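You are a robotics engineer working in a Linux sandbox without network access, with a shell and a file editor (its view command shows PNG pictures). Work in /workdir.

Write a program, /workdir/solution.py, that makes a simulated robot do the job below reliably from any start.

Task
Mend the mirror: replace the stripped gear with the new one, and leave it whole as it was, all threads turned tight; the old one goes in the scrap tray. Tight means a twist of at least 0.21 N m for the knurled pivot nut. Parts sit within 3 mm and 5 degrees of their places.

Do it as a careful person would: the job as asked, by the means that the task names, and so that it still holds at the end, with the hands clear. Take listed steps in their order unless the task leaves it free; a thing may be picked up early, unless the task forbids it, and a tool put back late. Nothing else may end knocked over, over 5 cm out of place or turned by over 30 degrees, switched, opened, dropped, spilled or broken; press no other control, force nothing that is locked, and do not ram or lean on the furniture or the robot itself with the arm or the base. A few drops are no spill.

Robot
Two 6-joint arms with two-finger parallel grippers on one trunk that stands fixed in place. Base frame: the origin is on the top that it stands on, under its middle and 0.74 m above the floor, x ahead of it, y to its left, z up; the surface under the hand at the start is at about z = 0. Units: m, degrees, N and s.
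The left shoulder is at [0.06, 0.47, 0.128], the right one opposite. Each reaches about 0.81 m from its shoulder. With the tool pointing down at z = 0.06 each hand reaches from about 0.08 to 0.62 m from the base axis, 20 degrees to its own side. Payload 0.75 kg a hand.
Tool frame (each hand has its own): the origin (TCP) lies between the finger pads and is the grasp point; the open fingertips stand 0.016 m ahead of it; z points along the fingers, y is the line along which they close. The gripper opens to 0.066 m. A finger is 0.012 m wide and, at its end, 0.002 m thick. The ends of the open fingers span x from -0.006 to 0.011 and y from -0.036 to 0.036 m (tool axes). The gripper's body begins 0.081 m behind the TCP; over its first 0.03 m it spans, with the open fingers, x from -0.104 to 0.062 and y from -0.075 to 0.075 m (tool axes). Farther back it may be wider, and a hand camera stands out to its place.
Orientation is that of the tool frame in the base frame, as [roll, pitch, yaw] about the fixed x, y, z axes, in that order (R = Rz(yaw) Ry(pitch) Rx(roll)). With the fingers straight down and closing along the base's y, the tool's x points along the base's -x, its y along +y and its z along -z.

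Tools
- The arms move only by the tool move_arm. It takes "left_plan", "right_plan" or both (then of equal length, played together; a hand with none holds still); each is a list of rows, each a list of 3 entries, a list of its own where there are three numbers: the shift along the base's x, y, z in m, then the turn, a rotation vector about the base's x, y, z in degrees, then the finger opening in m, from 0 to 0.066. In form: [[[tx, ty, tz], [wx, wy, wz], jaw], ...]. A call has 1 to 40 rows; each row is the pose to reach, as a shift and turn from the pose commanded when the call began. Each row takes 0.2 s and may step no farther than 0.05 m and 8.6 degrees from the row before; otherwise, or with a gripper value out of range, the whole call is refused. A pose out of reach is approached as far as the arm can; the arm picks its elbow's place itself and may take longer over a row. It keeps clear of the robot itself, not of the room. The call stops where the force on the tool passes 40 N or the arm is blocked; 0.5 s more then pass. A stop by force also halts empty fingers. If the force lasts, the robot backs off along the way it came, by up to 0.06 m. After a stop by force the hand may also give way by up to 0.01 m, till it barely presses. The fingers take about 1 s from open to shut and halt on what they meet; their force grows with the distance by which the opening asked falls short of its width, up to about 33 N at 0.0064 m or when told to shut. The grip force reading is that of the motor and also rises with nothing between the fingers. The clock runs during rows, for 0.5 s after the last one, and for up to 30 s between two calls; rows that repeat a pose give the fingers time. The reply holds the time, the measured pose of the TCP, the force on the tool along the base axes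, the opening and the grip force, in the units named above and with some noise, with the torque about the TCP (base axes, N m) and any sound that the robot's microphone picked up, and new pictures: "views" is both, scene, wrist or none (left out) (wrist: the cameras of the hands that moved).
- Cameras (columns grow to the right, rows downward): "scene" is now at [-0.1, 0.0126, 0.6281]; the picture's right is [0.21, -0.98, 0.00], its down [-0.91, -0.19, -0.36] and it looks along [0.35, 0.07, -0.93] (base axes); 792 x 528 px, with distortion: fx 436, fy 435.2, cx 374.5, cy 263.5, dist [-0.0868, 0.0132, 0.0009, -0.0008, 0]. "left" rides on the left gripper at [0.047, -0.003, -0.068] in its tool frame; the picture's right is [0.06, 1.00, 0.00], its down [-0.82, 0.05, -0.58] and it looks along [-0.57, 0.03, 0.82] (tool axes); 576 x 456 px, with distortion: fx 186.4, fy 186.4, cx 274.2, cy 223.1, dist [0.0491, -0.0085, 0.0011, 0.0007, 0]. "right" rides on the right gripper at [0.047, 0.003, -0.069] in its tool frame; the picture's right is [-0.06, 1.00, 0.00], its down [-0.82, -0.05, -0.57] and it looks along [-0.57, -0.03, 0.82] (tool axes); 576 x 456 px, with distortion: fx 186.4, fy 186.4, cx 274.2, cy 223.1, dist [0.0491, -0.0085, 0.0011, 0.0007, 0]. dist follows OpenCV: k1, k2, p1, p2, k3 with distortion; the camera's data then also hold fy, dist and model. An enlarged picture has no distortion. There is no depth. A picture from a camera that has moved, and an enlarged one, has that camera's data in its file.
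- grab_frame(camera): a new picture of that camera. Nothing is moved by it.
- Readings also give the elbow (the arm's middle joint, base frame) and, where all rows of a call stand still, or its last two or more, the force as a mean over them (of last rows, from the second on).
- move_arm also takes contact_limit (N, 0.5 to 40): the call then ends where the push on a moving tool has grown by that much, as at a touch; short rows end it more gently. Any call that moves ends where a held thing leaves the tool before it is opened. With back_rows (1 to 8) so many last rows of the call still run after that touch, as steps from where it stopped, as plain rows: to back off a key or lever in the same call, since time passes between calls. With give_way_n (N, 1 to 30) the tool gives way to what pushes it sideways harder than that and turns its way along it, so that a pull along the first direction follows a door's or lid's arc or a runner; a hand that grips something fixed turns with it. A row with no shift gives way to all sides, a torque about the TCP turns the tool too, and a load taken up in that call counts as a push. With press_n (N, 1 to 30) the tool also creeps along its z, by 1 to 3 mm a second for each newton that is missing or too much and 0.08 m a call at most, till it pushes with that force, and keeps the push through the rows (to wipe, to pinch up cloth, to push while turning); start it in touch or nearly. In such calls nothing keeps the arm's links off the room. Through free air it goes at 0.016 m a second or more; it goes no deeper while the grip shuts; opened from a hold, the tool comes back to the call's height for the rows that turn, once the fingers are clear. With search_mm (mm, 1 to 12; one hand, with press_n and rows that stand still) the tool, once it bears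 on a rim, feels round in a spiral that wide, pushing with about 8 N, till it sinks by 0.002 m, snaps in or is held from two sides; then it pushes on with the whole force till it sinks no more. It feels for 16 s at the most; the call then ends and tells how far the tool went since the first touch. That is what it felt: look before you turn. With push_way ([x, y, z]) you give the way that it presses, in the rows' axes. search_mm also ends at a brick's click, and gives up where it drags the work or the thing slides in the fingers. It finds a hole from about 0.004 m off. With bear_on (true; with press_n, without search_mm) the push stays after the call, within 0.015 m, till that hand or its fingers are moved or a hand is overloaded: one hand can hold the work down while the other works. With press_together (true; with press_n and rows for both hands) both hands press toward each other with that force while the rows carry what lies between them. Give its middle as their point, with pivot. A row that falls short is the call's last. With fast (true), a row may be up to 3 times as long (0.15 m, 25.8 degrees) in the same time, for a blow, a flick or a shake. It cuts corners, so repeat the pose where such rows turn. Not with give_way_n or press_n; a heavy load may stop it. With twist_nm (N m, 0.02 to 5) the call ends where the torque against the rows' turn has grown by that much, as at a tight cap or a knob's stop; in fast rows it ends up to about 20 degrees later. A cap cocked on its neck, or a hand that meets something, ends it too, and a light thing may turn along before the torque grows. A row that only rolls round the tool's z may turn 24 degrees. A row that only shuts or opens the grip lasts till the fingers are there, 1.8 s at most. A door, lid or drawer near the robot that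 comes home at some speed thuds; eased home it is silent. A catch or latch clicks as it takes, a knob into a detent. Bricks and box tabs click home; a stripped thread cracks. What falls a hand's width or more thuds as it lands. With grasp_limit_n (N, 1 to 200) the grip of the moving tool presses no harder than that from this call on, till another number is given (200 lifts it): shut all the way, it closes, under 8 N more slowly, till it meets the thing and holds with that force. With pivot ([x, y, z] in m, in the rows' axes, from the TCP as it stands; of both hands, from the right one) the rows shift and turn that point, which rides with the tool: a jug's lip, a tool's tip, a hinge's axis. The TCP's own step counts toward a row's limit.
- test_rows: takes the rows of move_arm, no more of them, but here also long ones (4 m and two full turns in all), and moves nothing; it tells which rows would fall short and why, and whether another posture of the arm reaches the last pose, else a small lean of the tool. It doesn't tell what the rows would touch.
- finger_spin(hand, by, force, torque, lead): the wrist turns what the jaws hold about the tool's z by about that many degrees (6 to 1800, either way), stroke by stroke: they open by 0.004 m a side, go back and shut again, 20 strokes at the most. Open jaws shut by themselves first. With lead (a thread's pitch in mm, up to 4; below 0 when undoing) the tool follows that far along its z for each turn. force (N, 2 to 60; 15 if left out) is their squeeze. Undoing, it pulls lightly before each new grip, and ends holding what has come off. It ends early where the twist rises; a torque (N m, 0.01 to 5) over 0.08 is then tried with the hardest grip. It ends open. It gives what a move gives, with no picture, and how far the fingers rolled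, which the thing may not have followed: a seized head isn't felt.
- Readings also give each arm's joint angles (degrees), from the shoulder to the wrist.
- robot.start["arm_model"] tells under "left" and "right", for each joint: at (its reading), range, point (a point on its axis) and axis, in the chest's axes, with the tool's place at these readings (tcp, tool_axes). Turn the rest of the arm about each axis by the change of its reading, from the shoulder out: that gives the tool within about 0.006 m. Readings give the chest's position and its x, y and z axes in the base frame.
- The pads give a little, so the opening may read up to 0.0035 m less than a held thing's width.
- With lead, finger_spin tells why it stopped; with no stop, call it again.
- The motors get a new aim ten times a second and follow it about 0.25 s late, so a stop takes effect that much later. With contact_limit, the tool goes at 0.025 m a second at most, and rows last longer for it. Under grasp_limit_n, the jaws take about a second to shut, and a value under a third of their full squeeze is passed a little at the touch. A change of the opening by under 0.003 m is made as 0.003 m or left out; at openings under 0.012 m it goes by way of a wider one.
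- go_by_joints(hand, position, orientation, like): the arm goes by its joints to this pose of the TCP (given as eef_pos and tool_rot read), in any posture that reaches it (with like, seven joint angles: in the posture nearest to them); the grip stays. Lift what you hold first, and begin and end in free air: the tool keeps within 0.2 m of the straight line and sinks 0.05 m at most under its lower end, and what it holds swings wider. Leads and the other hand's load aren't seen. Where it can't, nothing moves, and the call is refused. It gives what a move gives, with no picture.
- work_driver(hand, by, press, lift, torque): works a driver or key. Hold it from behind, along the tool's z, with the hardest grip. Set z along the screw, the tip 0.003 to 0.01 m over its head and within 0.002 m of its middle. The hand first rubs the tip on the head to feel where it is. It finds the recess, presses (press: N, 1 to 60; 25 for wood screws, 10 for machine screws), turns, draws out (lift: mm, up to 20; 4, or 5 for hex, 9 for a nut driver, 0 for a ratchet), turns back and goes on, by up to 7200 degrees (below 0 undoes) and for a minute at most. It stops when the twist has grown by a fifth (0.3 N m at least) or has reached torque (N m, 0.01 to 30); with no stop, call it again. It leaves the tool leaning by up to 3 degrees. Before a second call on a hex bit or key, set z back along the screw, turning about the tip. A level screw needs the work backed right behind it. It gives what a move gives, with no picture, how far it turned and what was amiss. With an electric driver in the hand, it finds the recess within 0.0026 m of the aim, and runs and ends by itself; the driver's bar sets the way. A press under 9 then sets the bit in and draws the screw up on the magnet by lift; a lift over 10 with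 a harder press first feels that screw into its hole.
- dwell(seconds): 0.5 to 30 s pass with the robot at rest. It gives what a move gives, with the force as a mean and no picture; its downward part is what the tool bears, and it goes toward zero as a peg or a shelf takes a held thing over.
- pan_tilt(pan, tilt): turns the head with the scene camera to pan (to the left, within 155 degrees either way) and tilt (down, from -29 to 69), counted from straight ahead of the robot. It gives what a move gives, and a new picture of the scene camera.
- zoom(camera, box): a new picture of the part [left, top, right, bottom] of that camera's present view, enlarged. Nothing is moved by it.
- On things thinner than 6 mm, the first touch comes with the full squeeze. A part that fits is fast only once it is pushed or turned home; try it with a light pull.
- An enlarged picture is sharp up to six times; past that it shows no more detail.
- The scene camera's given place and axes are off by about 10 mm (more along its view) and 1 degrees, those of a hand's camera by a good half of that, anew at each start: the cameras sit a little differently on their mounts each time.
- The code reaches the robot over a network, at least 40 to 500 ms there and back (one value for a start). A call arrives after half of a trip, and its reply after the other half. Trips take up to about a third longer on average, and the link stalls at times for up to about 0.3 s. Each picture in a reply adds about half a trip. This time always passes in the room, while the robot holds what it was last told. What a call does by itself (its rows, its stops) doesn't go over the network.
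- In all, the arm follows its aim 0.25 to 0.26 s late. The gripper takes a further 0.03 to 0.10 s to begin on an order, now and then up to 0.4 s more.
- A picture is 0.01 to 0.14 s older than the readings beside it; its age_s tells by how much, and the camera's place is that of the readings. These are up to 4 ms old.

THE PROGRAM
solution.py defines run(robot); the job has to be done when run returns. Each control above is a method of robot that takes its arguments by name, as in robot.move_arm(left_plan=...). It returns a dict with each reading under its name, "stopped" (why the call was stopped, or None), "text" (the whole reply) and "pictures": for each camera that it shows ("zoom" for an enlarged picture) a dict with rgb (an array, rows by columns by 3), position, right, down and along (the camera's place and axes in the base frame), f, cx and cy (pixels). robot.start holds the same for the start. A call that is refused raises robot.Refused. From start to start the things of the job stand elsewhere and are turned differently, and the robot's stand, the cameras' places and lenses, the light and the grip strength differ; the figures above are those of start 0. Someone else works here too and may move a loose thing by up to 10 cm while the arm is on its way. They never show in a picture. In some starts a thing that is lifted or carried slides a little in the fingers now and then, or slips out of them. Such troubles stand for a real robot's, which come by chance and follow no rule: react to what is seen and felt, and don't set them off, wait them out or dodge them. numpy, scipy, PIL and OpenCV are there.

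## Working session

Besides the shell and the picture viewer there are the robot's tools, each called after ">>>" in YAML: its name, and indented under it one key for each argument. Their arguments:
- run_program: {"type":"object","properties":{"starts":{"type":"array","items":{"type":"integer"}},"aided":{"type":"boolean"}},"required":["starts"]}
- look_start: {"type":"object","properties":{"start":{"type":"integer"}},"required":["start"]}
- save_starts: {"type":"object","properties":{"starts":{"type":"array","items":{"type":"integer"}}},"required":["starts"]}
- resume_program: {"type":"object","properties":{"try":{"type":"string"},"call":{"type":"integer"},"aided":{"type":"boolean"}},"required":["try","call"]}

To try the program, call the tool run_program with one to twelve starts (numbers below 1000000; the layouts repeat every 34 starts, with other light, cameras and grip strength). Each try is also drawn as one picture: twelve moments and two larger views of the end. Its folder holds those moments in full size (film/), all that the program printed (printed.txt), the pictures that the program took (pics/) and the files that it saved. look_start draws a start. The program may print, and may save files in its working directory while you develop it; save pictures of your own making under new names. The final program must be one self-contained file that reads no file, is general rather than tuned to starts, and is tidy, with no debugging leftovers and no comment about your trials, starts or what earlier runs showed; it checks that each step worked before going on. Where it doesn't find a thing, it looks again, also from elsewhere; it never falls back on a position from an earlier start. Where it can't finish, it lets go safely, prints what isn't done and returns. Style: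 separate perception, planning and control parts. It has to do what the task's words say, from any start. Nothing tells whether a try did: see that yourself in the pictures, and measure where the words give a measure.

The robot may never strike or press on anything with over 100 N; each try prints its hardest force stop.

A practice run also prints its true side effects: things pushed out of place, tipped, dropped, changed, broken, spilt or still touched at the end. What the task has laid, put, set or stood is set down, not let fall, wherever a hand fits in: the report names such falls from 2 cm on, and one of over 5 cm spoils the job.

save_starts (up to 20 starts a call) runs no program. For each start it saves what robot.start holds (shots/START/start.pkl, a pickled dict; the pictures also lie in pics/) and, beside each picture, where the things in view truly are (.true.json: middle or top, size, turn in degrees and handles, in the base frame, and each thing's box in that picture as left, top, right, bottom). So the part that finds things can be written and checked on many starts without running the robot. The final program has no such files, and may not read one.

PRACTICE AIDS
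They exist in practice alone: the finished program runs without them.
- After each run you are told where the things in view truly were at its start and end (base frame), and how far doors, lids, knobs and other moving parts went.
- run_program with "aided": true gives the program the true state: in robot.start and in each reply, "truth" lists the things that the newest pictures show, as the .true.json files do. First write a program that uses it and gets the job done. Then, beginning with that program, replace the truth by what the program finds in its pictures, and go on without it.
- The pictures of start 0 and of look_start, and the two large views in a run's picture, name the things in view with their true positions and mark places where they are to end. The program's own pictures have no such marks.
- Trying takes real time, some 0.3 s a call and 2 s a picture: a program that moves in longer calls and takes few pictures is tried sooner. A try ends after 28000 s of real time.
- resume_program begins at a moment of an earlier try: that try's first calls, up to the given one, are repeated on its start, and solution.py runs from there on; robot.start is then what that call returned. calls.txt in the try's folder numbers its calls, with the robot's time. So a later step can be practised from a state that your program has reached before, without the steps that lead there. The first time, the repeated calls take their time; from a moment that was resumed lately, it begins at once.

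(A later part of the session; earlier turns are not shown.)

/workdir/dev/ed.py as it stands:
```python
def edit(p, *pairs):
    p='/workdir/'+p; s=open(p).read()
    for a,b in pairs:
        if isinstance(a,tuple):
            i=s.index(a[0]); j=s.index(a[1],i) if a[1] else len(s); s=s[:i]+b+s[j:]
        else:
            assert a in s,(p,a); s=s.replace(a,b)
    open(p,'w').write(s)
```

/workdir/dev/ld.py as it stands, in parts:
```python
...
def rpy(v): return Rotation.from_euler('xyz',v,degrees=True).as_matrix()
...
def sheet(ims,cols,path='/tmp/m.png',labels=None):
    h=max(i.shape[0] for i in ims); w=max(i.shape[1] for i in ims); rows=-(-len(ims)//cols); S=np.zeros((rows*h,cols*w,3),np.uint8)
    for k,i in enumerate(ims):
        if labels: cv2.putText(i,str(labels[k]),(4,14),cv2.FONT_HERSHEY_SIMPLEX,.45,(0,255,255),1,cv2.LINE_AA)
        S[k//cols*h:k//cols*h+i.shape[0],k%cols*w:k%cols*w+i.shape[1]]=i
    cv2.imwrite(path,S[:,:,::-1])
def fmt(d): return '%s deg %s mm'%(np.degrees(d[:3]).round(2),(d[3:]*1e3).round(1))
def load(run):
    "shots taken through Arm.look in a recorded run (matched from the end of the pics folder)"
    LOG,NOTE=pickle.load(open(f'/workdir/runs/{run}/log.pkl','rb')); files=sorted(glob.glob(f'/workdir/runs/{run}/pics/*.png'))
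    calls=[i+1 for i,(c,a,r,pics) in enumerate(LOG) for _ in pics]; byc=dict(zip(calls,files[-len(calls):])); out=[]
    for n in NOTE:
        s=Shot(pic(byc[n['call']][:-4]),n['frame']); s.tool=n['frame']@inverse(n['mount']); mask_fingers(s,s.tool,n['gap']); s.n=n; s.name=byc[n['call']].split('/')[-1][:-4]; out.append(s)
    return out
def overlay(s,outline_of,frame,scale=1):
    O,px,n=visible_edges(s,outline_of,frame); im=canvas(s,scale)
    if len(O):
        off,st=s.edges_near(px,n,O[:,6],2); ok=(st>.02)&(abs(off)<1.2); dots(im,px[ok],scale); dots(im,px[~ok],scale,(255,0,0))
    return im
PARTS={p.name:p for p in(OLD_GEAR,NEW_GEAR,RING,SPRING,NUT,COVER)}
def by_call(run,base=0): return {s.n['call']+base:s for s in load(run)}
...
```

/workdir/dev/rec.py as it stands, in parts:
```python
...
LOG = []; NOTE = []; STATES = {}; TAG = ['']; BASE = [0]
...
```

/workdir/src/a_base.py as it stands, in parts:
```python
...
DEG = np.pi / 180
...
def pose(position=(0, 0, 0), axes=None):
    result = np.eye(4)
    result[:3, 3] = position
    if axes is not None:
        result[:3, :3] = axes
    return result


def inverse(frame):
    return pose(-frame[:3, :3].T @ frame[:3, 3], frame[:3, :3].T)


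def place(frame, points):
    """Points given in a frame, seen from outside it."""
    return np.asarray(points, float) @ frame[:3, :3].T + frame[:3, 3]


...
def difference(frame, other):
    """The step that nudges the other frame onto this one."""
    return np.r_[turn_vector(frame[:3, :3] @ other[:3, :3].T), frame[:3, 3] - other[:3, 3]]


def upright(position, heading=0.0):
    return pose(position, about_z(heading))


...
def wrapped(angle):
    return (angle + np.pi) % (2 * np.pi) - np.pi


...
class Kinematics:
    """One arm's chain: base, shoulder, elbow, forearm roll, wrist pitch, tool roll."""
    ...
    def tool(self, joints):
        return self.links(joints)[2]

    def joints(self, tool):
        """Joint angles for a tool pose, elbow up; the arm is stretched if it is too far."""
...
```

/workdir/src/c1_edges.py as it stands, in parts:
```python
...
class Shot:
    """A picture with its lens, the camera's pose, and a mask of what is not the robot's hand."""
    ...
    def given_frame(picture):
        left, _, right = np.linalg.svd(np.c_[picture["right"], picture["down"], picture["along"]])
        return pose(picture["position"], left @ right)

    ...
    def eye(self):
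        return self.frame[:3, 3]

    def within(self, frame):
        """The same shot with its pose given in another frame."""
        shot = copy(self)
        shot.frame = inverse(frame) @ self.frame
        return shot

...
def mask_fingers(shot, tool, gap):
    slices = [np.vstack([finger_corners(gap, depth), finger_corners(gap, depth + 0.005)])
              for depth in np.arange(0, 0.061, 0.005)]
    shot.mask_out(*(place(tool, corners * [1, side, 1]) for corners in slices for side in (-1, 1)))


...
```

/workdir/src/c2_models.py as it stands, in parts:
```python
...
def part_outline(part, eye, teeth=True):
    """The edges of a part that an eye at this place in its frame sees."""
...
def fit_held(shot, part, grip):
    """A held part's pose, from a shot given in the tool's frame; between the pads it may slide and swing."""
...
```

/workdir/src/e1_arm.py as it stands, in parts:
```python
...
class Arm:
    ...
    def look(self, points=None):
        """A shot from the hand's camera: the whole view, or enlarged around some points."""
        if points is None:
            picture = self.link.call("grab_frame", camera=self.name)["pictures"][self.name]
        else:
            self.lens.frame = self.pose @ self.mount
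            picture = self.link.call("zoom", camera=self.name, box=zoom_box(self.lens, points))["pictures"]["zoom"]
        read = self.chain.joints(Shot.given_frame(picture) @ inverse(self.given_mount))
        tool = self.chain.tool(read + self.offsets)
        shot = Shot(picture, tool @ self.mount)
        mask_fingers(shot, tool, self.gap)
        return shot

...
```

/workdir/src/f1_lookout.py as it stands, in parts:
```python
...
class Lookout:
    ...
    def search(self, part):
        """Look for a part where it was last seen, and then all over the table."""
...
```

View /workdir/runs/025_start9/film.png

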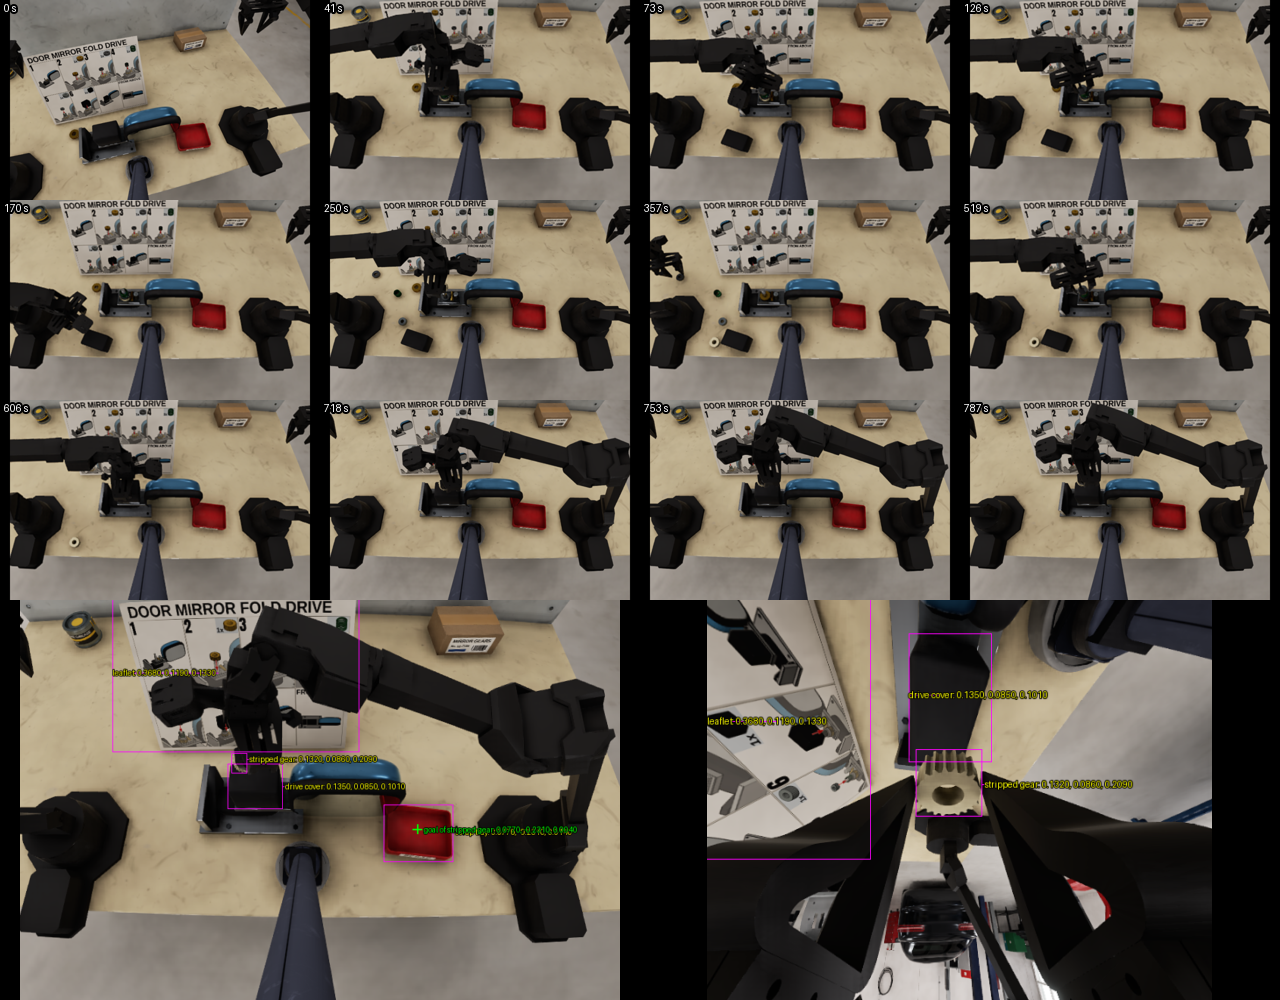

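View /workdir/runs/025_start10/film.png

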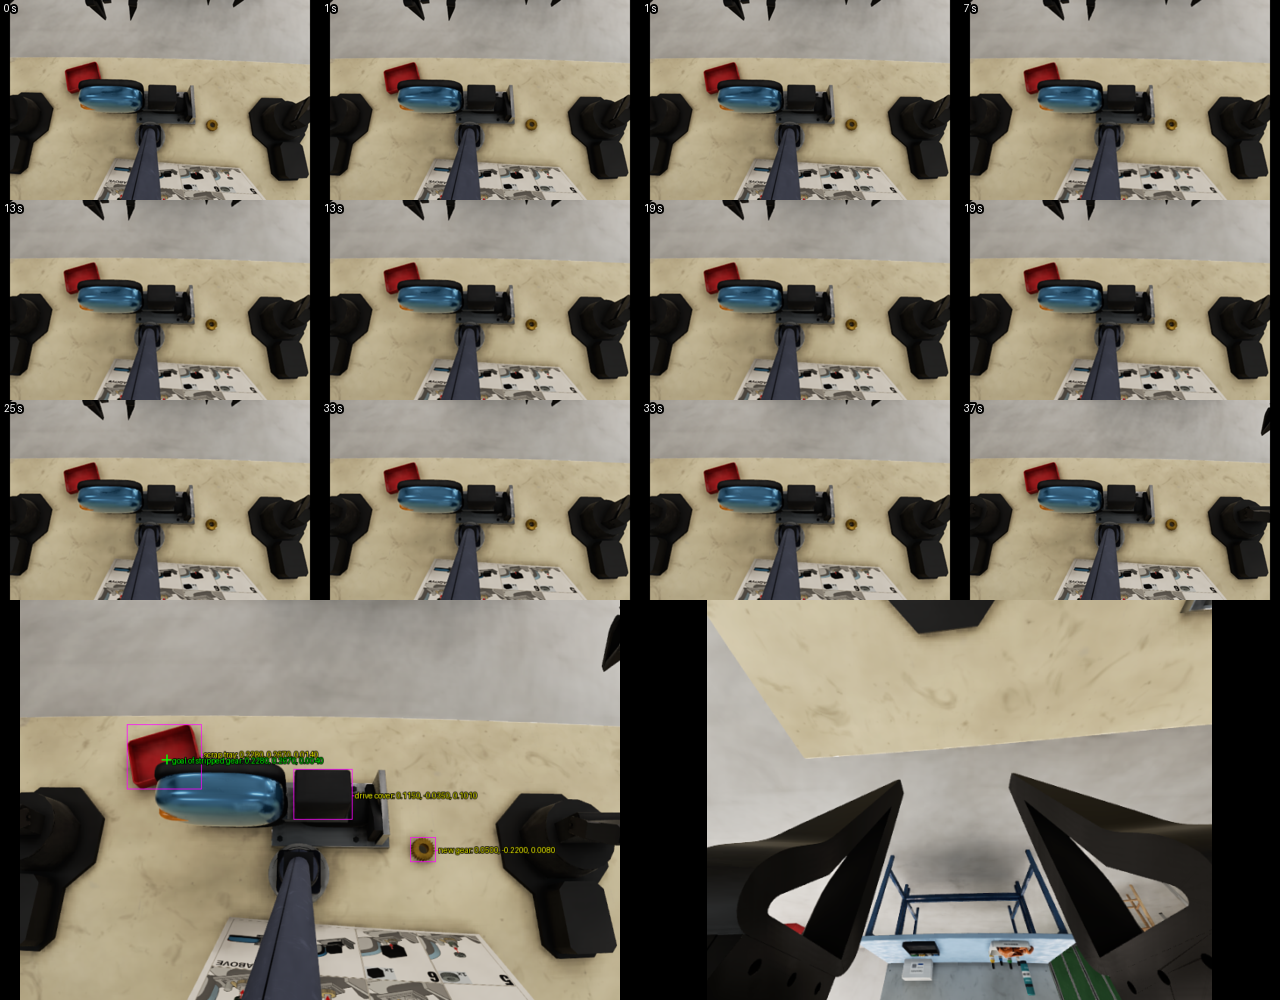

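```bash
cd /workdir && cat dev/t_plan.py; cat dev/state.py; grep -n -B3 -A3 'STOP' runs/023_start8/notes.txt | cut -c1-160 | head -30; grep -v -E 'feel|stroke|\] run ' runs/025_start9/notes.txt | sed -n '/lay the stripped/,$p' | cut -c1-200 | head -40
```

```text
from ld import *
QUIET[0]=True
for s in map(int,sys.argv[1:]):
    T={}
    for c in('scene','left','right'):
        for t in json.load(open(f'../shots/{s}/pics/000_{c}.true.json'))['things']: T[t['name']]=t
    S=Shot(pic(f'../shots/{s}/pics/000_scene')); b=Bench(); f=spot_mirror(S,[COVER]); c=T['drive cover']; true=upright(np.r_[c['centre'][:2],0],c['yaw']*DEG)@pose([-.016,0,0]); S.frame=shifted(S.frame,(true-f)[:3,3]); b.mirror=true; B=spot_board(S,b.mirror); b.clutter=[] if B is None else [x.moved(B) for x in BOARD]
    b.tray=spot_tray(S,b.mirror); c=T['drive cover']; b.lying[NEW_GEAR]=b.mirror@pose([.016,0,0])@inverse(upright(np.r_[c['centre'][:2],0],c['yaw']*DEG))@upright(np.r_[T['new gear']['centre'][:2],0]); b.table=spot_bare_table(S,b.obstacles())
    K=sorted([Kinematics(1),Kinematics(-1)],key=lambda k:place(inverse(b.mirror),k.shoulder)[0]); t0=time.time(); out=[]
    try:
        post=b.mirror@hanging([0,0,.18],np.pi)
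        for part in(COVER,NUT,SPRING,RING,OLD_GEAR):
            if part is NUT: out.append(str(np.degrees(plan_strokes(K[0],b.mirror@NUT.mounted@tool_on(NUT,np.pi),b.obstacles(NUT))).round()))
            b.mounted.remove(part); grip=inverse(tool_on(part,np.pi)); ch=plan_parking(b,K[0],part,grip,*((K[1],ANY_LEAN) if part is OLD_GEAR else()))
            if part is OLD_GEAR:
                out.append('hand-over %.0fmm %.0f'%(ch.room*1e3,np.degrees(tilt_of(ch.tool))))
                if ch.room<GOOD_ROOM: ch=plan_parking(b,K[0],part,grip)
            tool=ch.tool
            route(K[0],b.mirror@raised(part.mounted,.146-part.seat)@tool_on(part,np.pi),raised(tool,.04),loaded_shape(part,grip,2*part.radius),b.obstacles())
            b.lying[part]=levelled(tool@grip)
        for part in(NEW_GEAR,RING,SPRING,NUT,COVER):
            g=plan_grasps(K[0],part,b.lying[part],b.obstacles(part))[0]; out.append('%.0f'%(g.room*1e3))
            if g.room<.004: out.append(str([round(1e3*plan_grasps(k,part,b.lying[part],b.obstacles(part),ANY_LEAN)[0].room) for k in K]))
            del b.lying[part]; b.mounted.append(part)
        known=b.mirror; p=plan_side_view(K[1],known); o=p-known[:3,3]; v=plan_view(K[1],p,np.arctan2(o[1],o[0]),hand_points(.066),b.obstacles()); out.append('view %s'%place(inverse(known),v[:3,3]).round(2))
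        g=plan_grasps(K[1],OLD_GEAR,b.lying[OLD_GEAR],b.obstacles(OLD_GEAR),ANY_LEAN)[0]
        if g.room<LEAST_ROOM:
            del b.lying[OLD_GEAR]; ch=plan_handover_on_cover(b,K[0],OLD_GEAR,grip,K[1]); out.append('cover %.0fmm'%(ch.room*1e3)); b.lying[OLD_GEAR]=b.standing(ch.tool@grip)
            g=plan_grasps(K[1],OLD_GEAR,b.lying[OLD_GEAR],b.obstacles(OLD_GEAR),ANY_LEAN)[0]
        grip=inverse(g.tool)@b.lying.pop(OLD_GEAR); out.append('take %.0fmm %.0f'%(g.room*1e3,np.degrees(tilt_of(g.tool))))
        tool=plan_scrapping(b,K[1],OLD_GEAR,grip)[0].tool; out.append('tray %.0fmm %.0f/%.0f'%(1e3*clearances(K[1],[K[1].joints(tool)],loaded_shape(OLD_GEAR,grip,.049),b.obstacles())[0],np.degrees(tilt_of(tool)),np.degrees(tilt_of(tool@grip))))
        route(K[1],raised(g.tool,.025),lifted(K[1],tool,.12),loaded_shape(OLD_GEAR,grip,.04),b.obstacles())
    except Trouble as e: out.append(str(e))
    print(s,'post',b.mirror[:2,3].round(2),*out,'%.0fs'%(time.time()-t0),flush=True)
import sys,pickle,base64
run,call=sys.argv[1],int(sys.argv[2]); S=pickle.load(open(f'/workdir/runs/{run}/states.pkl','rb'))
open('/workdir/dev/st.py','w').write('RESUME = (%d, %r)\n'%(call,base64.b64encode(S[call]).decode()))
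88-== put on the new gear call 178 t 272.4
89-[180] find new gear 0.95/144 [ 0.5 -0.2 13.2] deg [-1.4  0.8  2.9] mm
90-[182] find new gear 0.99/144 [ 0.2  0.4 -2.1] deg [-0.7 -0.9 -0.8] mm
91:[186] STOP stopped in row 7 (left hand): the held thing left the tool; the commanded pose is now the measured one
92-[187] TROUBLE the new gear slipped from the fingers
93-[192] search new gear 0.85/144 [ 0.6 -0.4 -3. ] deg [ 0.6 -0.3  3.4] mm [0.0532 0.271  0.    ]
94-[194] find new gear 0.99/144 [ 0.5  0.1 -0.2] deg [-1.9 -1.8  3.2] mm
== lay the stripped gear in the scrap tray call 463 t 634.9
[465] find stripped gear 0.71/144 [ 0.4 -0.1 14.9] deg [-0.1  1.4  0.8] mm
[467] find stripped gear 0.76/144 [ 0.5 -0.2  0. ] deg [-0.1 -0.8  0.2] mm
[474] load stripped gear 0.74/125 [-0.   0.6 -0.3] deg [-0.8 -0.3  0. ] mm
[475] spot tray 0.9702
[477] load stripped gear 0.78/124 [ 0.2 -0.  -0.1] deg [ 0.3 -0.   0.4] mm
[484] rest stripped gear 0.0009
[493] find mirror right 0.75/140 [-1.1  2.  -1.7] deg [ 11.7 -14.5   1.1] mm
[493] offsets [2.6, 0.3, -0.4, -1.1, -1.5, 0.2]
[495] find stripped gear 0.78/144 [0.8 0.4 0.5] deg [-0.   0.2 -1.3] mm
[497] find stripped gear 0.82/144 [ 0.2 -0.1 15.5] deg [ 0.3 -0.2  0.9] mm
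[504] load stripped gear 0.87/127 [-0.1 -0.3 -0.5] deg [-1.  -0.3 -0.5] mm
[505] spot tray 0.9702
[505] TROUBLE there is no room for the hand over the tray
[508] spot tray 0.9702
[508] TROUBLE there is no room for the hand over the tray
[511] spot tray 0.9702
[511] TROUBLE there is no room for the hand over the tray
[514] spot tray 0.9702
[514] TROUBLE there is no room for the hand over the tray
[517] spot tray 0.9703
[517] TROUBLE there is no room for the hand over the tray
[520] spot tray 0.9702
[520] TROUBLE there is no room for the hand over the tray
[523] spot tray 0.9702
```

```bash
cd /workdir && for r in runs/025_start* runs/023_start* runs/022*; do echo $r $(grep -c . $r/notes.txt) ; grep -E 'STOP|SHORT|thud|crack' $r/notes.txt | cut -c1-170; awk '/\] load /{print}' $r/notes.txt | python3 -c "
import sys,re,numpy as np
for l in sys.stdin:
    m=re.findall(r'\[([^\]]*)\]',l); a=np.array(m[1].split(),float); d=np.array(m[2].split(),float); s=float(re.search(r'(\d\.\d\d)/',l).group(1))
    if abs(a[:2]).max()>3 or abs(d).max()>2.5 or s<.55: print('    ',l.strip()[:110])
"; done
```

```text
runs/025_start1 272
runs/025_start10 10
runs/025_start11 26
[25] STOP stopped in row 13 (right hand): the held thing left the tool; the commanded pose is now the measured one
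runs/025_start13 261
     [139] load thrust ring 0.49/164 [ 0.5 -1.3  0.2] deg [-1.4  0.7 -0.7] mm
runs/025_start15 273
     [107] load pivot nut 0.34/154 [ 0.3  0.7 -0.1] deg [ 0.9  0.5 -2. ] mm
     [111] load pivot nut 0.31/154 [-0.8 -2.1 -0.4] deg [-1.5  0.8  0. ] mm
     [132] load pivot spring 0.57/127 [ -0.1 -17.3  -0.3] deg [-6.8 -0.1 -1.7] mm
     [135] load pivot spring 0.56/127 [-0.4 14.9 -0.3] deg [2.9 0.3 4.9] mm
     [491] load stripped gear 0.24/119 [-0.7  7.2 -2.7] deg [ 5.1 -0.3 -4.4] mm
runs/025_start2 291
[325] STOP stopped in row 7 (left hand): the held thing left the tool; the commanded pose is now the measured one
[325] SOUND thud
     [25] load drive cover 1.00/168 [-0.3  0.9 -0.1] deg [ 1.4 -0.2  7.1] mm
runs/025_start3 268
     [107] load pivot nut 0.33/163 [-0.2 -0.2 -0. ] deg [-0.5 -0.9 -0.3] mm
     [110] load pivot nut 0.36/164 [-0.2 -0.3 -0. ] deg [ 0.3 -1.1 -0.4] mm
runs/025_start4 263
     [102] load pivot nut 0.37/166 [-0.3 -0.1 -0. ] deg [ 0.6 -0.6 -0.9] mm
     [105] load pivot nut 0.59/156 [ 0.3  0.6 -0. ] deg [ 1.9 -1.3 -2.7] mm
runs/025_start5 282
     [93] load pivot nut 0.28/181 [ 0.  -7.4  0.1] deg [-5.1  0.7  7.9] mm
     [111] load pivot spring 0.57/136 [ 0.4 -0.3  0. ] deg [-4.5  0.4  8.9] mm
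     [114] load pivot spring 0.69/125 [ 0.1 -1.3  0. ] deg [ 2.1  0.4 -7.2] mm
     [132] load thrust ring 0.40/170 [ 0.1 -2.7  0.1] deg [-1.3  0.8 -0.2] mm
     [227] load thrust ring 0.46/171 [ 0.7 -1.6  0.4] deg [-2.   0.7  1.5] mm
     [307] load pivot nut 0.34/182 [-0.  -9.1 -0.1] deg [-7.8  0.8  6.3] mm
runs/025_start6 310
     [99] load pivot nut 0.18/185 [-0.2 -0.8 -0. ] deg [ 4.  -0.   4.8] mm
     [102] load pivot nut 0.23/153 [-1.3  7.6  2.5] deg [ 1.9 -0.5 -6.1] mm
     [122] load pivot spring 0.51/134 [-0.3 -7.5 -0.6] deg [-7.1 -0.   8.9] mm
     [125] load pivot spring 0.63/123 [ 0.2 14.6 -0.3] deg [ 5.3 -0.4 -6.4] mm
     [146] load thrust ring 0.29/182 [ 0.1 -9.9  0.2] deg [-7.1 -0.3  6.7] mm
     [149] load thrust ring 0.24/181 [ -0.2 -10.5  -0.5] deg [-8.  -0.5  8. ] mm
     [170] load stripped gear 0.21/132 [ 0.3 -7.9 -1.5] deg [-6.2 -0.7  4.2] mm
     [192] load new gear 0.44/127 [-0.5 -2.5 -0.9] deg [-2.7 -0.5  1.2] mm
     [267] load thrust ring 0.27/181 [ -0.1 -10.1  -0.2] deg [-6.5 -0.7  9.2] mm
     [269] load thrust ring 0.53/169 [-0.4 -1.2 -0.2] deg [-0.5 -1.2  0.1] mm
     [312] load pivot spring 0.54/117 [-0.2 -1.8 -0.2] deg [-1.  -0.4 -0.1] mm
runs/025_start7 270
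     [127] load pivot spring 0.63/126 [ -0.2 -16.5  -0.7] deg [-5.   0.   7.5] mm
     [291] load pivot spring 0.44/128 [-0.2 -0.7 -0.1] deg [-1.6  0.4  6.9] mm
runs/025_start9 277
runs/023_start12 301
     [119] load pivot spring 0.62/117 [ 0.  -8.6  0. ] deg [ 0.5 -0.5 -2.2] mm
     [181] load new gear 0.85/123 [-0.6  0.6  2.7] deg [ 4.1 -0.3 -7.5] mm
     [520] load stripped gear 0.30/122 [0.2 2.2 1.4] deg [ 1.8 -1.2 -2.3] mm
runs/023_start14 296
     [101] load pivot nut 0.38/165 [ 0.3 -1.   0. ] deg [0.8 0.8 2.1] mm
     [119] load pivot spring 0.57/129 [  0.1 -15.3   0.4] deg [-7.1  0.1  3. ] mm
     [122] load pivot spring 0.66/79 [ 0.  -6.8  0.2] deg [ 2.1 -0.  -4.9] mm
     [230] load new gear 0.85/125 [  6.1  -0.1 -13.2] deg [0.3 0.4 0.9] mm
runs/023_start5 94
     [98] load pivot nut 0.31/170 [ 1.  -1.3  0.3] deg [-1.   0.8  3.3] mm
     [115] load pivot spring 0.52/136 [ 0.5 -8.5  1. ] deg [-7.6  0.1  5.9] mm
     [118] load pivot spring 0.74/121 [-0.3  7.7 -0.1] deg [ 6.7  0.4 -4.5] mm
runs/023_start8 366
[186] STOP stopped in row 7 (left hand): the held thing left the tool; the commanded pose is now the measured one
runs/022_start0 267
     [494] load stripped gear 0.15/128 [ -0.2   0.5 -11. ] deg [-0.1 -0.2  0.1] mm
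     [498] load stripped gear 0.73/132 [-0.4  1.8  0.4] deg [-3.4 -0.8  0.7] mm
```

```bash
cd /workdir/dev && cat > t_held.py <<'EOF'
from ld import *
ims=[];labels=[]
for a in sys.argv[1:]:
    run,calls=a.split(':'); S=by_call(run)
    for c in map(int,calls.split(',')):
        s=S[c]; part=PARTS[s.n['load']]; w=s.within(s.tool); f=fit_held(w,part,s.n['grip'])
        ims.append(cv2.resize(overlay(w,lambda e:part_outline(part,e),f.frame),None,fx=.7,fy=.7,interpolation=cv2.INTER_AREA)); labels.append('%s %d %.2f gap %.1f'%(run[-7:],c,f.support,s.n['gap']*1e3))
sheet(ims,4,labels=labels)
EOF
python3 t_held.py 025_start6:99,102,122,146,170,192,267,269 025_start5:93,307 025_start15:107,491
```

```text
(no output)
```

View /tmp/m.png

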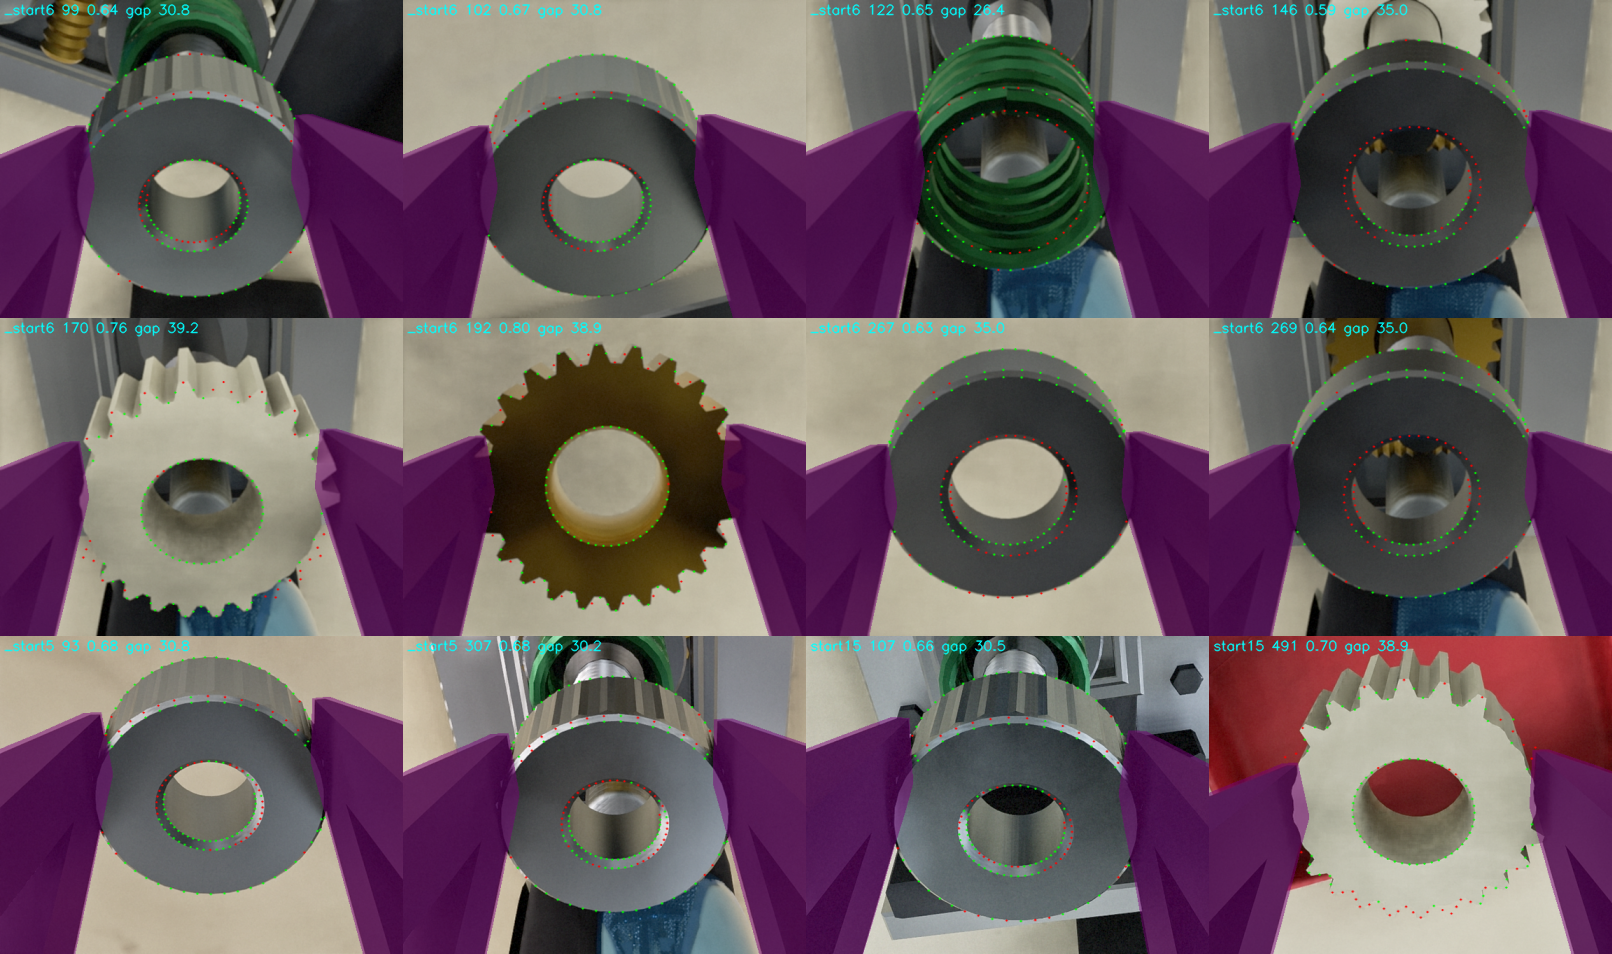

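```bash
cd /workdir/dev && cat > t9.py <<'EOF'
from ld import *
run=sys.argv[1]; LOG,NOTE=pickle.load(open(f'/workdir/runs/{run}/log.pkl','rb'))
print([ (c,list(r)) for c,a,r,p in LOG if c=='zoom'][0]); print([ (c,list(r)) for c,a,r,p in LOG if c=='grab_frame'][0])
for n in NOTE:
    h=n['arm']; R={}
    for c,a,r,p in LOG[:n['call']]: R.update(r)
    if h+'_eef_pos' not in R: continue
    K=Kinematics(1 if h=='left' else -1); p=K.tool(K.joints(pose(R[h+'_eef_pos'],rpy(R[h+'_tool_rot'])))+n['offsets'])
    print(n['call'],n['load'],fmt(difference(n['frame']@inverse(n['mount']),p)), LOG[n['call']-1][0], LOG[n['call']-2][0])
EOF
python3 t9.py 025_start6 | head -50
```

```text
('zoom', ['stopped', '2.67 times; it has an f, cx and cy of its own', 'truth'])
('grab_frame', ['stopped', 'taken', 'truth'])
8 None [ 0.23  0.09 -0.04] deg [1.5 1.4 0. ] mm zoom move_arm
10 None [ 0.12  0.1  -0.01] deg [1.6 1.1 0. ] mm zoom move_arm
11 None [ 0.11  0.1  -0.01] deg [1.6 1.1 0. ] mm zoom zoom
13 None [ 0.18  0.12 -0.04] deg [ 1.6  1.2 -0.2] mm zoom move_arm
17 None [ 0.32  0.1  -0.05] deg [ 1.8  1.7 -0.1] mm zoom move_arm
23 drive cover [ 0.17  0.08 -0.01] deg [ 1.6  1.1 -0.1] mm zoom move_arm
26 drive cover [ 0.19  0.17 -0.06] deg [ 1.5  0.9 -0. ] mm zoom move_arm
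39 None [ 0.17  0.08 -0.03] deg [1.7 0.9 0. ] mm zoom move_arm
40 None [ 0.17  0.08 -0.04] deg [1.7 0.9 0.1] mm zoom zoom
99 pivot nut [-0.14  0.33 -0.1 ] deg [-0.1  2.4  0.1] mm zoom move_arm
102 pivot nut [ 0.21  0.11 -0.06] deg [1.4 0.5 0.1] mm zoom move_arm
115 None [ 0.13  0.09 -0.07] deg [1.6 1.  0.1] mm zoom move_arm
116 None [ 0.14  0.08 -0.07] deg [1.6 1.  0.1] mm zoom zoom
122 pivot spring [ 0.14  0.14 -0.03] deg [1.7 1.  0.1] mm zoom move_arm
125 pivot spring [ 0.04 -0.12 -0.08] deg [ 0.8 -0.2  0.1] mm zoom move_arm
139 None [ 0.16  0.09 -0.11] deg [1.9 1.  0.1] mm zoom move_arm
140 None [ 0.17  0.08 -0.11] deg [1.9 1.  0.1] mm zoom zoom
146 thrust ring [ 0.19  0.08 -0.06] deg [ 1.4  0.9 -0.2] mm zoom move_arm
149 thrust ring [ 0.1   0.13 -0.03] deg [ 1.5  1.5 -0.2] mm zoom move_arm
162 None [ 0.19  0.06 -0.1 ] deg [ 1.6  1.1 -0.2] mm zoom move_arm
163 None [ 0.21  0.05 -0.1 ] deg [ 1.6  1.2 -0.1] mm zoom zoom
170 stripped gear [ 0.14  0.07 -0.11] deg [1.9 1.1 0. ] mm zoom move_arm
173 stripped gear [-0.02 -0.12 -0.08] deg [ 0.3 -0.1 -0.1] mm zoom move_arm
185 None [ 0.09  0.04 -0.07] deg [ 1.4  0.7 -0.3] mm zoom move_arm
187 None [ 0.17  0.05 -0.04] deg [ 1.4  0.7 -0.1] mm zoom move_arm
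192 new gear [ 0.13  0.03 -0.07] deg [ 1.5  0.7 -0.1] mm zoom move_arm
195 new gear [ 0.02 -0.05 -0.03] deg [0.9 0.1 0. ] mm zoom move_arm
207 None [ 0.04 -0.13 -0.01] deg [ 1.  -0.2 -0.2] mm zoom move_arm
209 None [ 0.03 -0.05 -0.09] deg [ 0.9 -0.3 -0.2] mm zoom move_arm
216 new gear [ 0.04 -0.1  -0.08] deg [0.9 0.1 0. ] mm zoom move_arm
218 new gear [ 0.16  0.06 -0.05] deg [ 1.4  1.4 -0.1] mm zoom move_arm
255 None [ 0.18  0.11 -0.06] deg [ 1.5  1.2 -0.3] mm zoom move_arm
256 None [ 0.19  0.1  -0.06] deg [ 1.5  1.2 -0.2] mm zoom zoom
258 None [ 0.18  0.27 -0.05] deg [ 1.4  1.5 -0.1] mm zoom move_arm
260 None [ 0.12  0.14 -0.03] deg [1.5 1.2 0.1] mm zoom move_arm
267 thrust ring [ 0.12  0.13 -0.06] deg [ 1.7  1.1 -0.1] mm zoom move_arm
269 thrust ring [ 0.2   0.09 -0.08] deg [1.5 0.8 0.3] mm zoom move_arm
300 None [ 0.18  0.05 -0.1 ] deg [ 1.5  1.2 -0.1] mm zoom move_arm
301 None [ 0.19  0.05 -0.1 ] deg [1.5 1.2 0. ] mm zoom zoom
303 None [ 0.2   0.1  -0.02] deg [1.7 0.7 0. ] mm zoom move_arm
305 None [ 0.18  0.03 -0.1 ] deg [1.7 0.9 0. ] mm zoom move_arm
310 pivot spring [ 0.11  0.16 -0.01] deg [ 1.   0.3 -0.2] mm zoom move_arm
312 pivot spring [ 0.19  0.1  -0.06] deg [ 1.6  1.2 -0.2] mm zoom move_arm
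342 None [ 0.13  0.1  -0.05] deg [1.7 1.4 0.1] mm zoom move_arm
343 None [ 0.14  0.1  -0.05] deg [1.7 1.4 0.1] mm zoom zoom
345 None [ 0.12  0.07 -0.1 ] deg [ 1.2  0.3 -0.2] mm zoom move_arm
347 None [ 0.17  0.02 -0.01] deg [ 1.1  0.8 -0. ] mm zoom move_arm
352 pivot nut [0.16 0.06 0.  ] deg [1.4 0.5 0.1] mm zoom move_arm
```

```bash
cd /workdir/dev && cat > t9.py <<'EOF'
from ld import *
for run in sys.argv[1:]:
    s=run.split('start')[1]; S=pickle.load(open(f'/workdir/shots/{s}/start.pkl','rb'))
    LOG,NOTE=pickle.load(open(f'/workdir/runs/{run}/log.pkl','rb')); out=[]
    for h in('left','right'):
        g=inverse(pose(S[h+'_eef_pos'],rpy(S[h+'_tool_rot'])))@Shot.given_frame(S['pictures'][h])
        N=[n for n in NOTE if n['arm']==h]
        if not N: continue
        D=[];E=[]
        for n in N:
            R={}
            for c,a,r,p in LOG[:n['call']]: R.update(r)
            K=Kinematics(1 if h=='left' else -1); rp=pose(R[h+'_eef_pos'],rpy(R[h+'_tool_rot']))
            cam=K.tool(K.joints(n['frame']@inverse(n['mount']))-n['offsets'])@n['given']
            D.append(difference(inverse(rp)@cam,n['given'])); E.append(difference(inverse(rp)@cam,g))
        print(run,h,'used:',fmt(np.median(D,0)),'| start pic:',fmt(np.median(E,0)),'sd',(np.std(E,0)[3:]*1e3).round(1))
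EOF
python3 t9.py 025_start6 025_start5 025_start1 025_start15 025_start3 025_start2; python3 -c "
import pickle; S=pickle.load(open('/workdir/shots/6/start.pkl','rb')); print(S['pictures']['left']['position'], S['pictures']['left']['right'], S['left_eef_pos'], S['left_tool_rot'])"
```

```text
025_start6 left used: [ 0.04 -0.03  0.02] deg [ 0.  -0.2 -0.1] mm | start pic: [ 0.04 -0.03  0.01] deg [ 0.1 -0.1 -0.1] mm sd [0.2 0.2 0.1]
025_start6 right used: [-0.07 -0.17  0.06] deg [-0.9 -1.7  0.2] mm | start pic: [-0.13 -0.13  0.01] deg [-0.9 -1.5  0.2] mm sd [0.4 0.5 0.2]
025_start5 left used: [-0.06 -0.12  0.04] deg [-0.2  0.2  0.1] mm | start pic: [-0.07 -0.12  0.03] deg [-0.1  0.3  0.1] mm sd [0.3 0.2 0.1]
025_start5 right used: [-0.04 -0.13  0.03] deg [-1.1  1.   0.2] mm | start pic: [-0.11 -0.09  0.01] deg [-1.1  1.2  0.1] mm sd [0.5 0.5 0.1]
025_start1 left used: [-0.01 -0.08  0.  ] deg [-0.1  0.  -0. ] mm | start pic: [-0.01 -0.09  0.  ] deg [-0.1  0.  -0. ] mm sd [0.2 0.2 0.1]
025_start1 right used: [ 0.03 -0.05  0.03] deg [ 0.  -0.5  0.1] mm | start pic: [ 0.03 -0.05  0.03] deg [ 0.  -0.5  0.1] mm sd [0.9 0.3 0.2]
025_start15 left used: [-0.01  0.09 -0.01] deg [-0.6  0.3 -0.1] mm | start pic: [-0.    0.09  0.01] deg [-0.6  0.2 -0.1] mm sd [0.2 0.2 0.2]
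025_start15 right used: [ 0.08  0.08 -0.09] deg [-1.5 -2.3 -0.3] mm | start pic: [ 0.11  0.11 -0.07] deg [-1.4 -2.5 -0.3] mm sd [0.3 0.7 0.3]
025_start3 left used: [0.09 0.22 0.04] deg [ 0.1 -0.3 -0.1] mm | start pic: [0.1  0.21 0.04] deg [ 0.1 -0.3 -0.1] mm sd [0.2 0.2 0.2]
025_start3 right used: [ 0.02  0.01 -0.04] deg [ 0.7 -0.2 -0.1] mm | start pic: [ 0.02  0.02 -0.04] deg [ 0.7 -0.2 -0.1] mm sd [0.7 0.7 0.3]
025_start2 left used: [-0.08 -0.01  0.01] deg [0.  0.3 0.2] mm | start pic: [-0.08 -0.    0.03] deg [-0.2  0.2  0.2] mm sd [0.2 0.2 0.2]
025_start2 right used: [-0.03  0.03  0.02] deg [-1.5  0.4  0. ] mm | start pic: [-0.02  0.03  0.04] deg [-1.4  0.3  0. ] mm sd [1.1 0.5 0.1]
[0.2545 0.4679 0.3938] [-0.058   0.9983 -0.0014] [0.3007, 0.4704, 0.3248] [-179.9, -0.7, 179.9]
```

```bash
cd /workdir/dev && cat > t9.py <<'EOF'
from ld import *
for run in sys.argv[1:]:
    LOG,NOTE=pickle.load(open(f'/workdir/runs/{run}/log.pkl','rb')); out=[]
    s=run.split('start')[1]; S=pickle.load(open(f'/workdir/shots/{s}/start.pkl','rb'))
    for h in('left','right'):
        N=[n for n in NOTE if n['arm']==h]
        if len(N)<20: continue
        A=[];B=[];J=[];ROT=[]
        rp=pose(S[h+'_eef_pos'],rpy(S[h+'_tool_rot'])); rows=[(rp,Shot.given_frame(S['pictures'][h]),np.array(S[h+'_joint angles']))]
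        K=Kinematics(1 if h=='left' else -1)
        for n in N:
            R={}
            for c,a,r,p in LOG[:n['call']]: R.update(r)
            rp=pose(R[h+'_eef_pos'],rpy(R[h+'_tool_rot']))
            rows.append((rp,K.tool(K.joints(n['frame']@inverse(n['mount']))-n['offsets'])@n['given'],np.array(R[h+'_joint angles'])))
        for rp,cam,j in rows:
            A.append(np.c_[cam[:3,:3],np.eye(3)]); B.append(cam[:3,3]-rp[:3,3])
            j6=np.radians(j[[0,1,3,4,5,6]]); J.append((K.tool(j6)-rp)[:3,3])
        A=np.vstack(A);B=np.concatenate(B)
        x=np.linalg.lstsq(np.vstack([A,[0,0,0,0,0,1]]),np.r_[B,0],rcond=None)[0]; res=(B-A@x).reshape(-1,3)
        x0=np.linalg.lstsq(A[:,:3],B,rcond=None)[0]; res0=(B-A[:,:3]@x0).reshape(-1,3)
        print(run,h,'const',(x[3:]*1e3).round(2),'rms',(res.std(0)*1e3).round(2),'first',(res[0]*1e3).round(2),'without',(res0.std(0)*1e3).round(2),'FK-read',(np.mean(J,0)*1e3).round(1),(np.std(J,0)*1e3).round(1))
EOF
python3 t9.py 025_start6 025_start5 025_start1 025_start15 025_start3 025_start2 025_start7 023_start12 023_start14
```

```text
025_start6 right const [ 0.28  1.18 -0.11] rms [0.15 0.2  0.13] first [-0.15 -0.12 -0.  ] without [0.41 0.36 0.14] FK-read [-0.  0.  0.] [0.2 0.2 0.2]
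025_start5 right const [-1.41 -0.03  0.01] rms [0.21 0.16 0.15] first [ 0.19  0.02 -0.01] without [0.48 0.51 0.15] FK-read [0.1 0.  0.1] [0.2 0.2 0.2]
025_start1 left const [-0.2  -0.2   0.01] rms [0.22 0.18 0.13] first [ 0.17 -0.03 -0.13] without [0.24 0.18 0.13] FK-read [  0.1 670.9   0. ] [  0.3 146.9   0.3]
025_start15 left const [-0.19 -0.12 -0.08] rms [0.23 0.2  0.2 ] first [-0.24 -0.19  0.  ] without [0.24 0.21 0.2 ] FK-read [  0. 797.   0.] [  0.3 208.8   0.3]
025_start3 left const [0.06 0.34 0.  ] rms [0.18 0.19 0.16] first [-0.05  0.13  0.07] without [0.22 0.2  0.16] FK-read [  0.  612.6   0. ] [  0.2 180.7   0.3]
025_start2 left const [-0.01 -0.35  0.08] rms [0.14 0.15 0.17] first [0.11 0.06 0.16] without [0.17 0.21 0.17] FK-read [ -0.  687.6   0. ] [  0.3 264.4   0.2]
025_start7 left const [0.13 0.04 0.02] rms [0.19 0.19 0.16] first [ 0.06 -0.4   0.09] without [0.2  0.19 0.16] FK-read [  0.  612.1   0.1] [  0.2 195.8   0.2]
023_start12 left const [-0.26 -0.08 -0.09] rms [0.18 0.18 0.15] first [-0.01  0.25  0.19] without [0.19 0.2  0.15] FK-read [  0.  469.3   0. ] [  0.2 154.    0.2]
023_start14 left const [-0.07 -0.39  0.12] rms [0.2  0.13 0.21] first [ 0.3   0.21 -0.18] without [0.24 0.2  0.21] FK-read [  0.1 806.8  -0.1] [  0.2 148.8   0.3]
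023_start14 right const [-1.18  0.32 -0.06] rms [0.17 0.15 0.15] first [0.01 0.01 0.  ] without [0.4  0.38 0.16] FK-read [0.  0.1 0. ] [0.2 0.2 0.3]
```

```bash
cd /workdir && python3 - <<'EOF'
import sys; sys.path.insert(0,'dev')
from ed import edit
edit('src/e1_arm.py',
("""        read = self.chain.joints(Shot.given_frame(picture) @ inverse(self.given_mount))
        tool = self.chain.tool(read + self.offsets)
        shot = Shot(picture, tool @ self.mount)
        mask_fingers(shot, tool, self.gap)
""","""        shot = Shot(picture, self.pose @ self.mount)
        mask_fingers(shot, self.pose, self.gap)
"""))
EOF
cd dev && python3 - <<'EOF'
from ld import *
for s in range(20):
    T={}
    for c in('scene','left','right'):
        for t in json.load(open(f'../shots/{s}/pics/000_{c}.true.json'))['things']: T[t['name']]=t
    c=T['drive cover']; m=upright(np.r_[c['centre'][:2],0],c['yaw']*DEG)@pose([-.016,0,0]); I=inverse(m)
    o=[]
    for n in('new gear','scrap tray','scrap','leaflet'):
        if n in T and not(n=='scrap' and 'scrap tray' in T):
            t=T[n]; p=t.get('centre') or t.get('top'); o.append('%s %s %4.0f'%(n[:5],place(I,p)[:2].round(3),np.degrees(wrapped((t['yaw']-c['yaw'])*DEG))))
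    print(s,m[:2,3].round(3),c['yaw'],*o)
EOF
grep -v -E 'feel|stroke|\] run |spot tray' ../runs/025_start6/notes.txt | cut -c1-150 | grep -E 'fed|square|calib|TROUBLE|== '
```

```text
0 [0.135 0.101] -90.0 new g [-0.145 -0.057]   16 scrap [0.259 0.092]   31
1 [0.135 0.101] -90.0 new g [0.03  0.139]   65 scrap [ 0.314 -0.014]  -23 leafl [-0.071  0.374]   16
2 [0.135 0.001] -90.0 new g [-0.2   -0.084] -137 scrap [0.323 0.11 ]   32 leafl [-0.059  0.225]   15
3 [0.135 0.101] -90.0 new g [-0.15   0.058] -163 scrap [0.255 0.121]    2
4 [0.135 0.101] -90.0 new g [-0.156 -0.099]  -79 scrap [ 0.336 -0.093]  -37
5 [ 0.165 -0.151] 90.0 new g [-0.196  0.03 ]  -12 scrap [0.282 0.054]   28
6 [ 0.165 -0.101] 90.0 new g [-0.231  0.073]  140 scrap [ 0.315 -0.026]   29
7 [0.135 0.101] -90.0 new g [-0.149 -0.113]   97 scrap [ 0.309 -0.127]   -3 leafl [-0.054  0.316]  -12
8 [0.135 0.101] -90.0 new g [-0.165 -0.089]  161 scrap [0.298 0.119]  -35 leafl [-0.06  0.23]   19
9 [0.135 0.101] -90.0 new g [-0.139  0.067]    6 scrap [ 0.332 -0.058]   -7 leafl [-0.018  0.233]    1
10 [ 0.115 -0.051] 90.0 new g [-0.169  0.065]  -17 scrap [ 0.318 -0.113]   19
11 [ 0.215 -0.151] 90.0 new g [ 0.006 -0.116]   22 scrap [0.374 0.075]  -31
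12 [0.135 0.201] -90.0 new g [ 0.054 -0.089]   86 scrap [0.407 0.006]  -11 leafl [-0.054  0.332]   15
13 [0.135 0.101] -90.0 new g [-0.15  -0.063]   31 scrap [ 0.33  -0.008]  -25 leafl [0.051 0.295]   17
14 [ 0.165 -0.101] 90.0 new g [ 0.149 -0.108] -119 scrap [0.342 0.046]  -24
15 [0.135 0.001] -90.0 new g [-0.24   0.066]  125 scrap [ 0.272 -0.067]  -17 leafl [0.084 0.293]   17
16 [ 0.215 -0.151] 90.0 new g [-0.253 -0.037]  -24 scrap [0.421 0.074]   22
17 [ 0.165 -0.101] 90.0 new g [-0.208 -0.123]  -88 scrap [0.366 0.105]  -17
18 [0.135 0.101] -90.0 new g [-0.265  0.045]   55 scrap [ 0.3   -0.074]  -18 leafl [-0.025  0.222]    7
19 [ 0.165 -0.251] 90.0 new g [-0.096 -0.092]   96 scrap [0.387 0.039]    1
== look over the bench call 2 t 0.0
== take off the drive cover call 15 t 24.2
== take off the pivot nut call 37 t 61.0
== take off the pivot spring call 113 t 196.5
== take off the thrust ring call 137 t 233.7
== take off the stripped gear call 160 t 270.2
== put on the new gear call 182 t 313.9
[218] square [ 0.3 -0.3 -0. ] deg [-2.1 -2.  -0.8] mm
[250] fed 1.0000 16.6000 [ 0.4 -0.1 -0.2] deg [-0.4  1.9 -0. ] mm
== put on the thrust ring call 256 t 418.7
[269] square [-0.2  1.1  0. ] deg [0.2 1.3 0. ] mm
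[295] fed 1.2000 16.2000 [ 0.6 -0.1 -0.1] deg [-0.   0.9  0. ] mm
== put on the pivot spring call 301 t 483.1
[312] square [-2.3  1.9  0. ] deg [-0.3  1.4  0.6] mm
[337] fed -0.7000 17.6000 [ 0.8 -0.2  0. ] deg [-0.1  0.8  0. ] mm
== put on the pivot nut call 343 t 538.0
[354] square [ 1.  0. -0.] deg [-1.4 -0.5 -2.1] mm
[363] fed 1.9000 15.3000 [ 0.2 -0.1 -0. ] deg [-0.4 -0.6  0. ] mm
== put on the drive cover call 540 t 824.0
[553] square [-0.3 -0.4 -0. ] deg [-0.4  1.5 -1. ] mm
[566] fed 0.8000 17.9000 [ 0.4 -0.1 -0.1] deg [0.1 0.1 0. ] mm
== lay the stripped gear in the scrap tray call 584 t 890.8
[589] TROUBLE the left camera does not show the fingers
== clear the hands call 623 t 967.3
```

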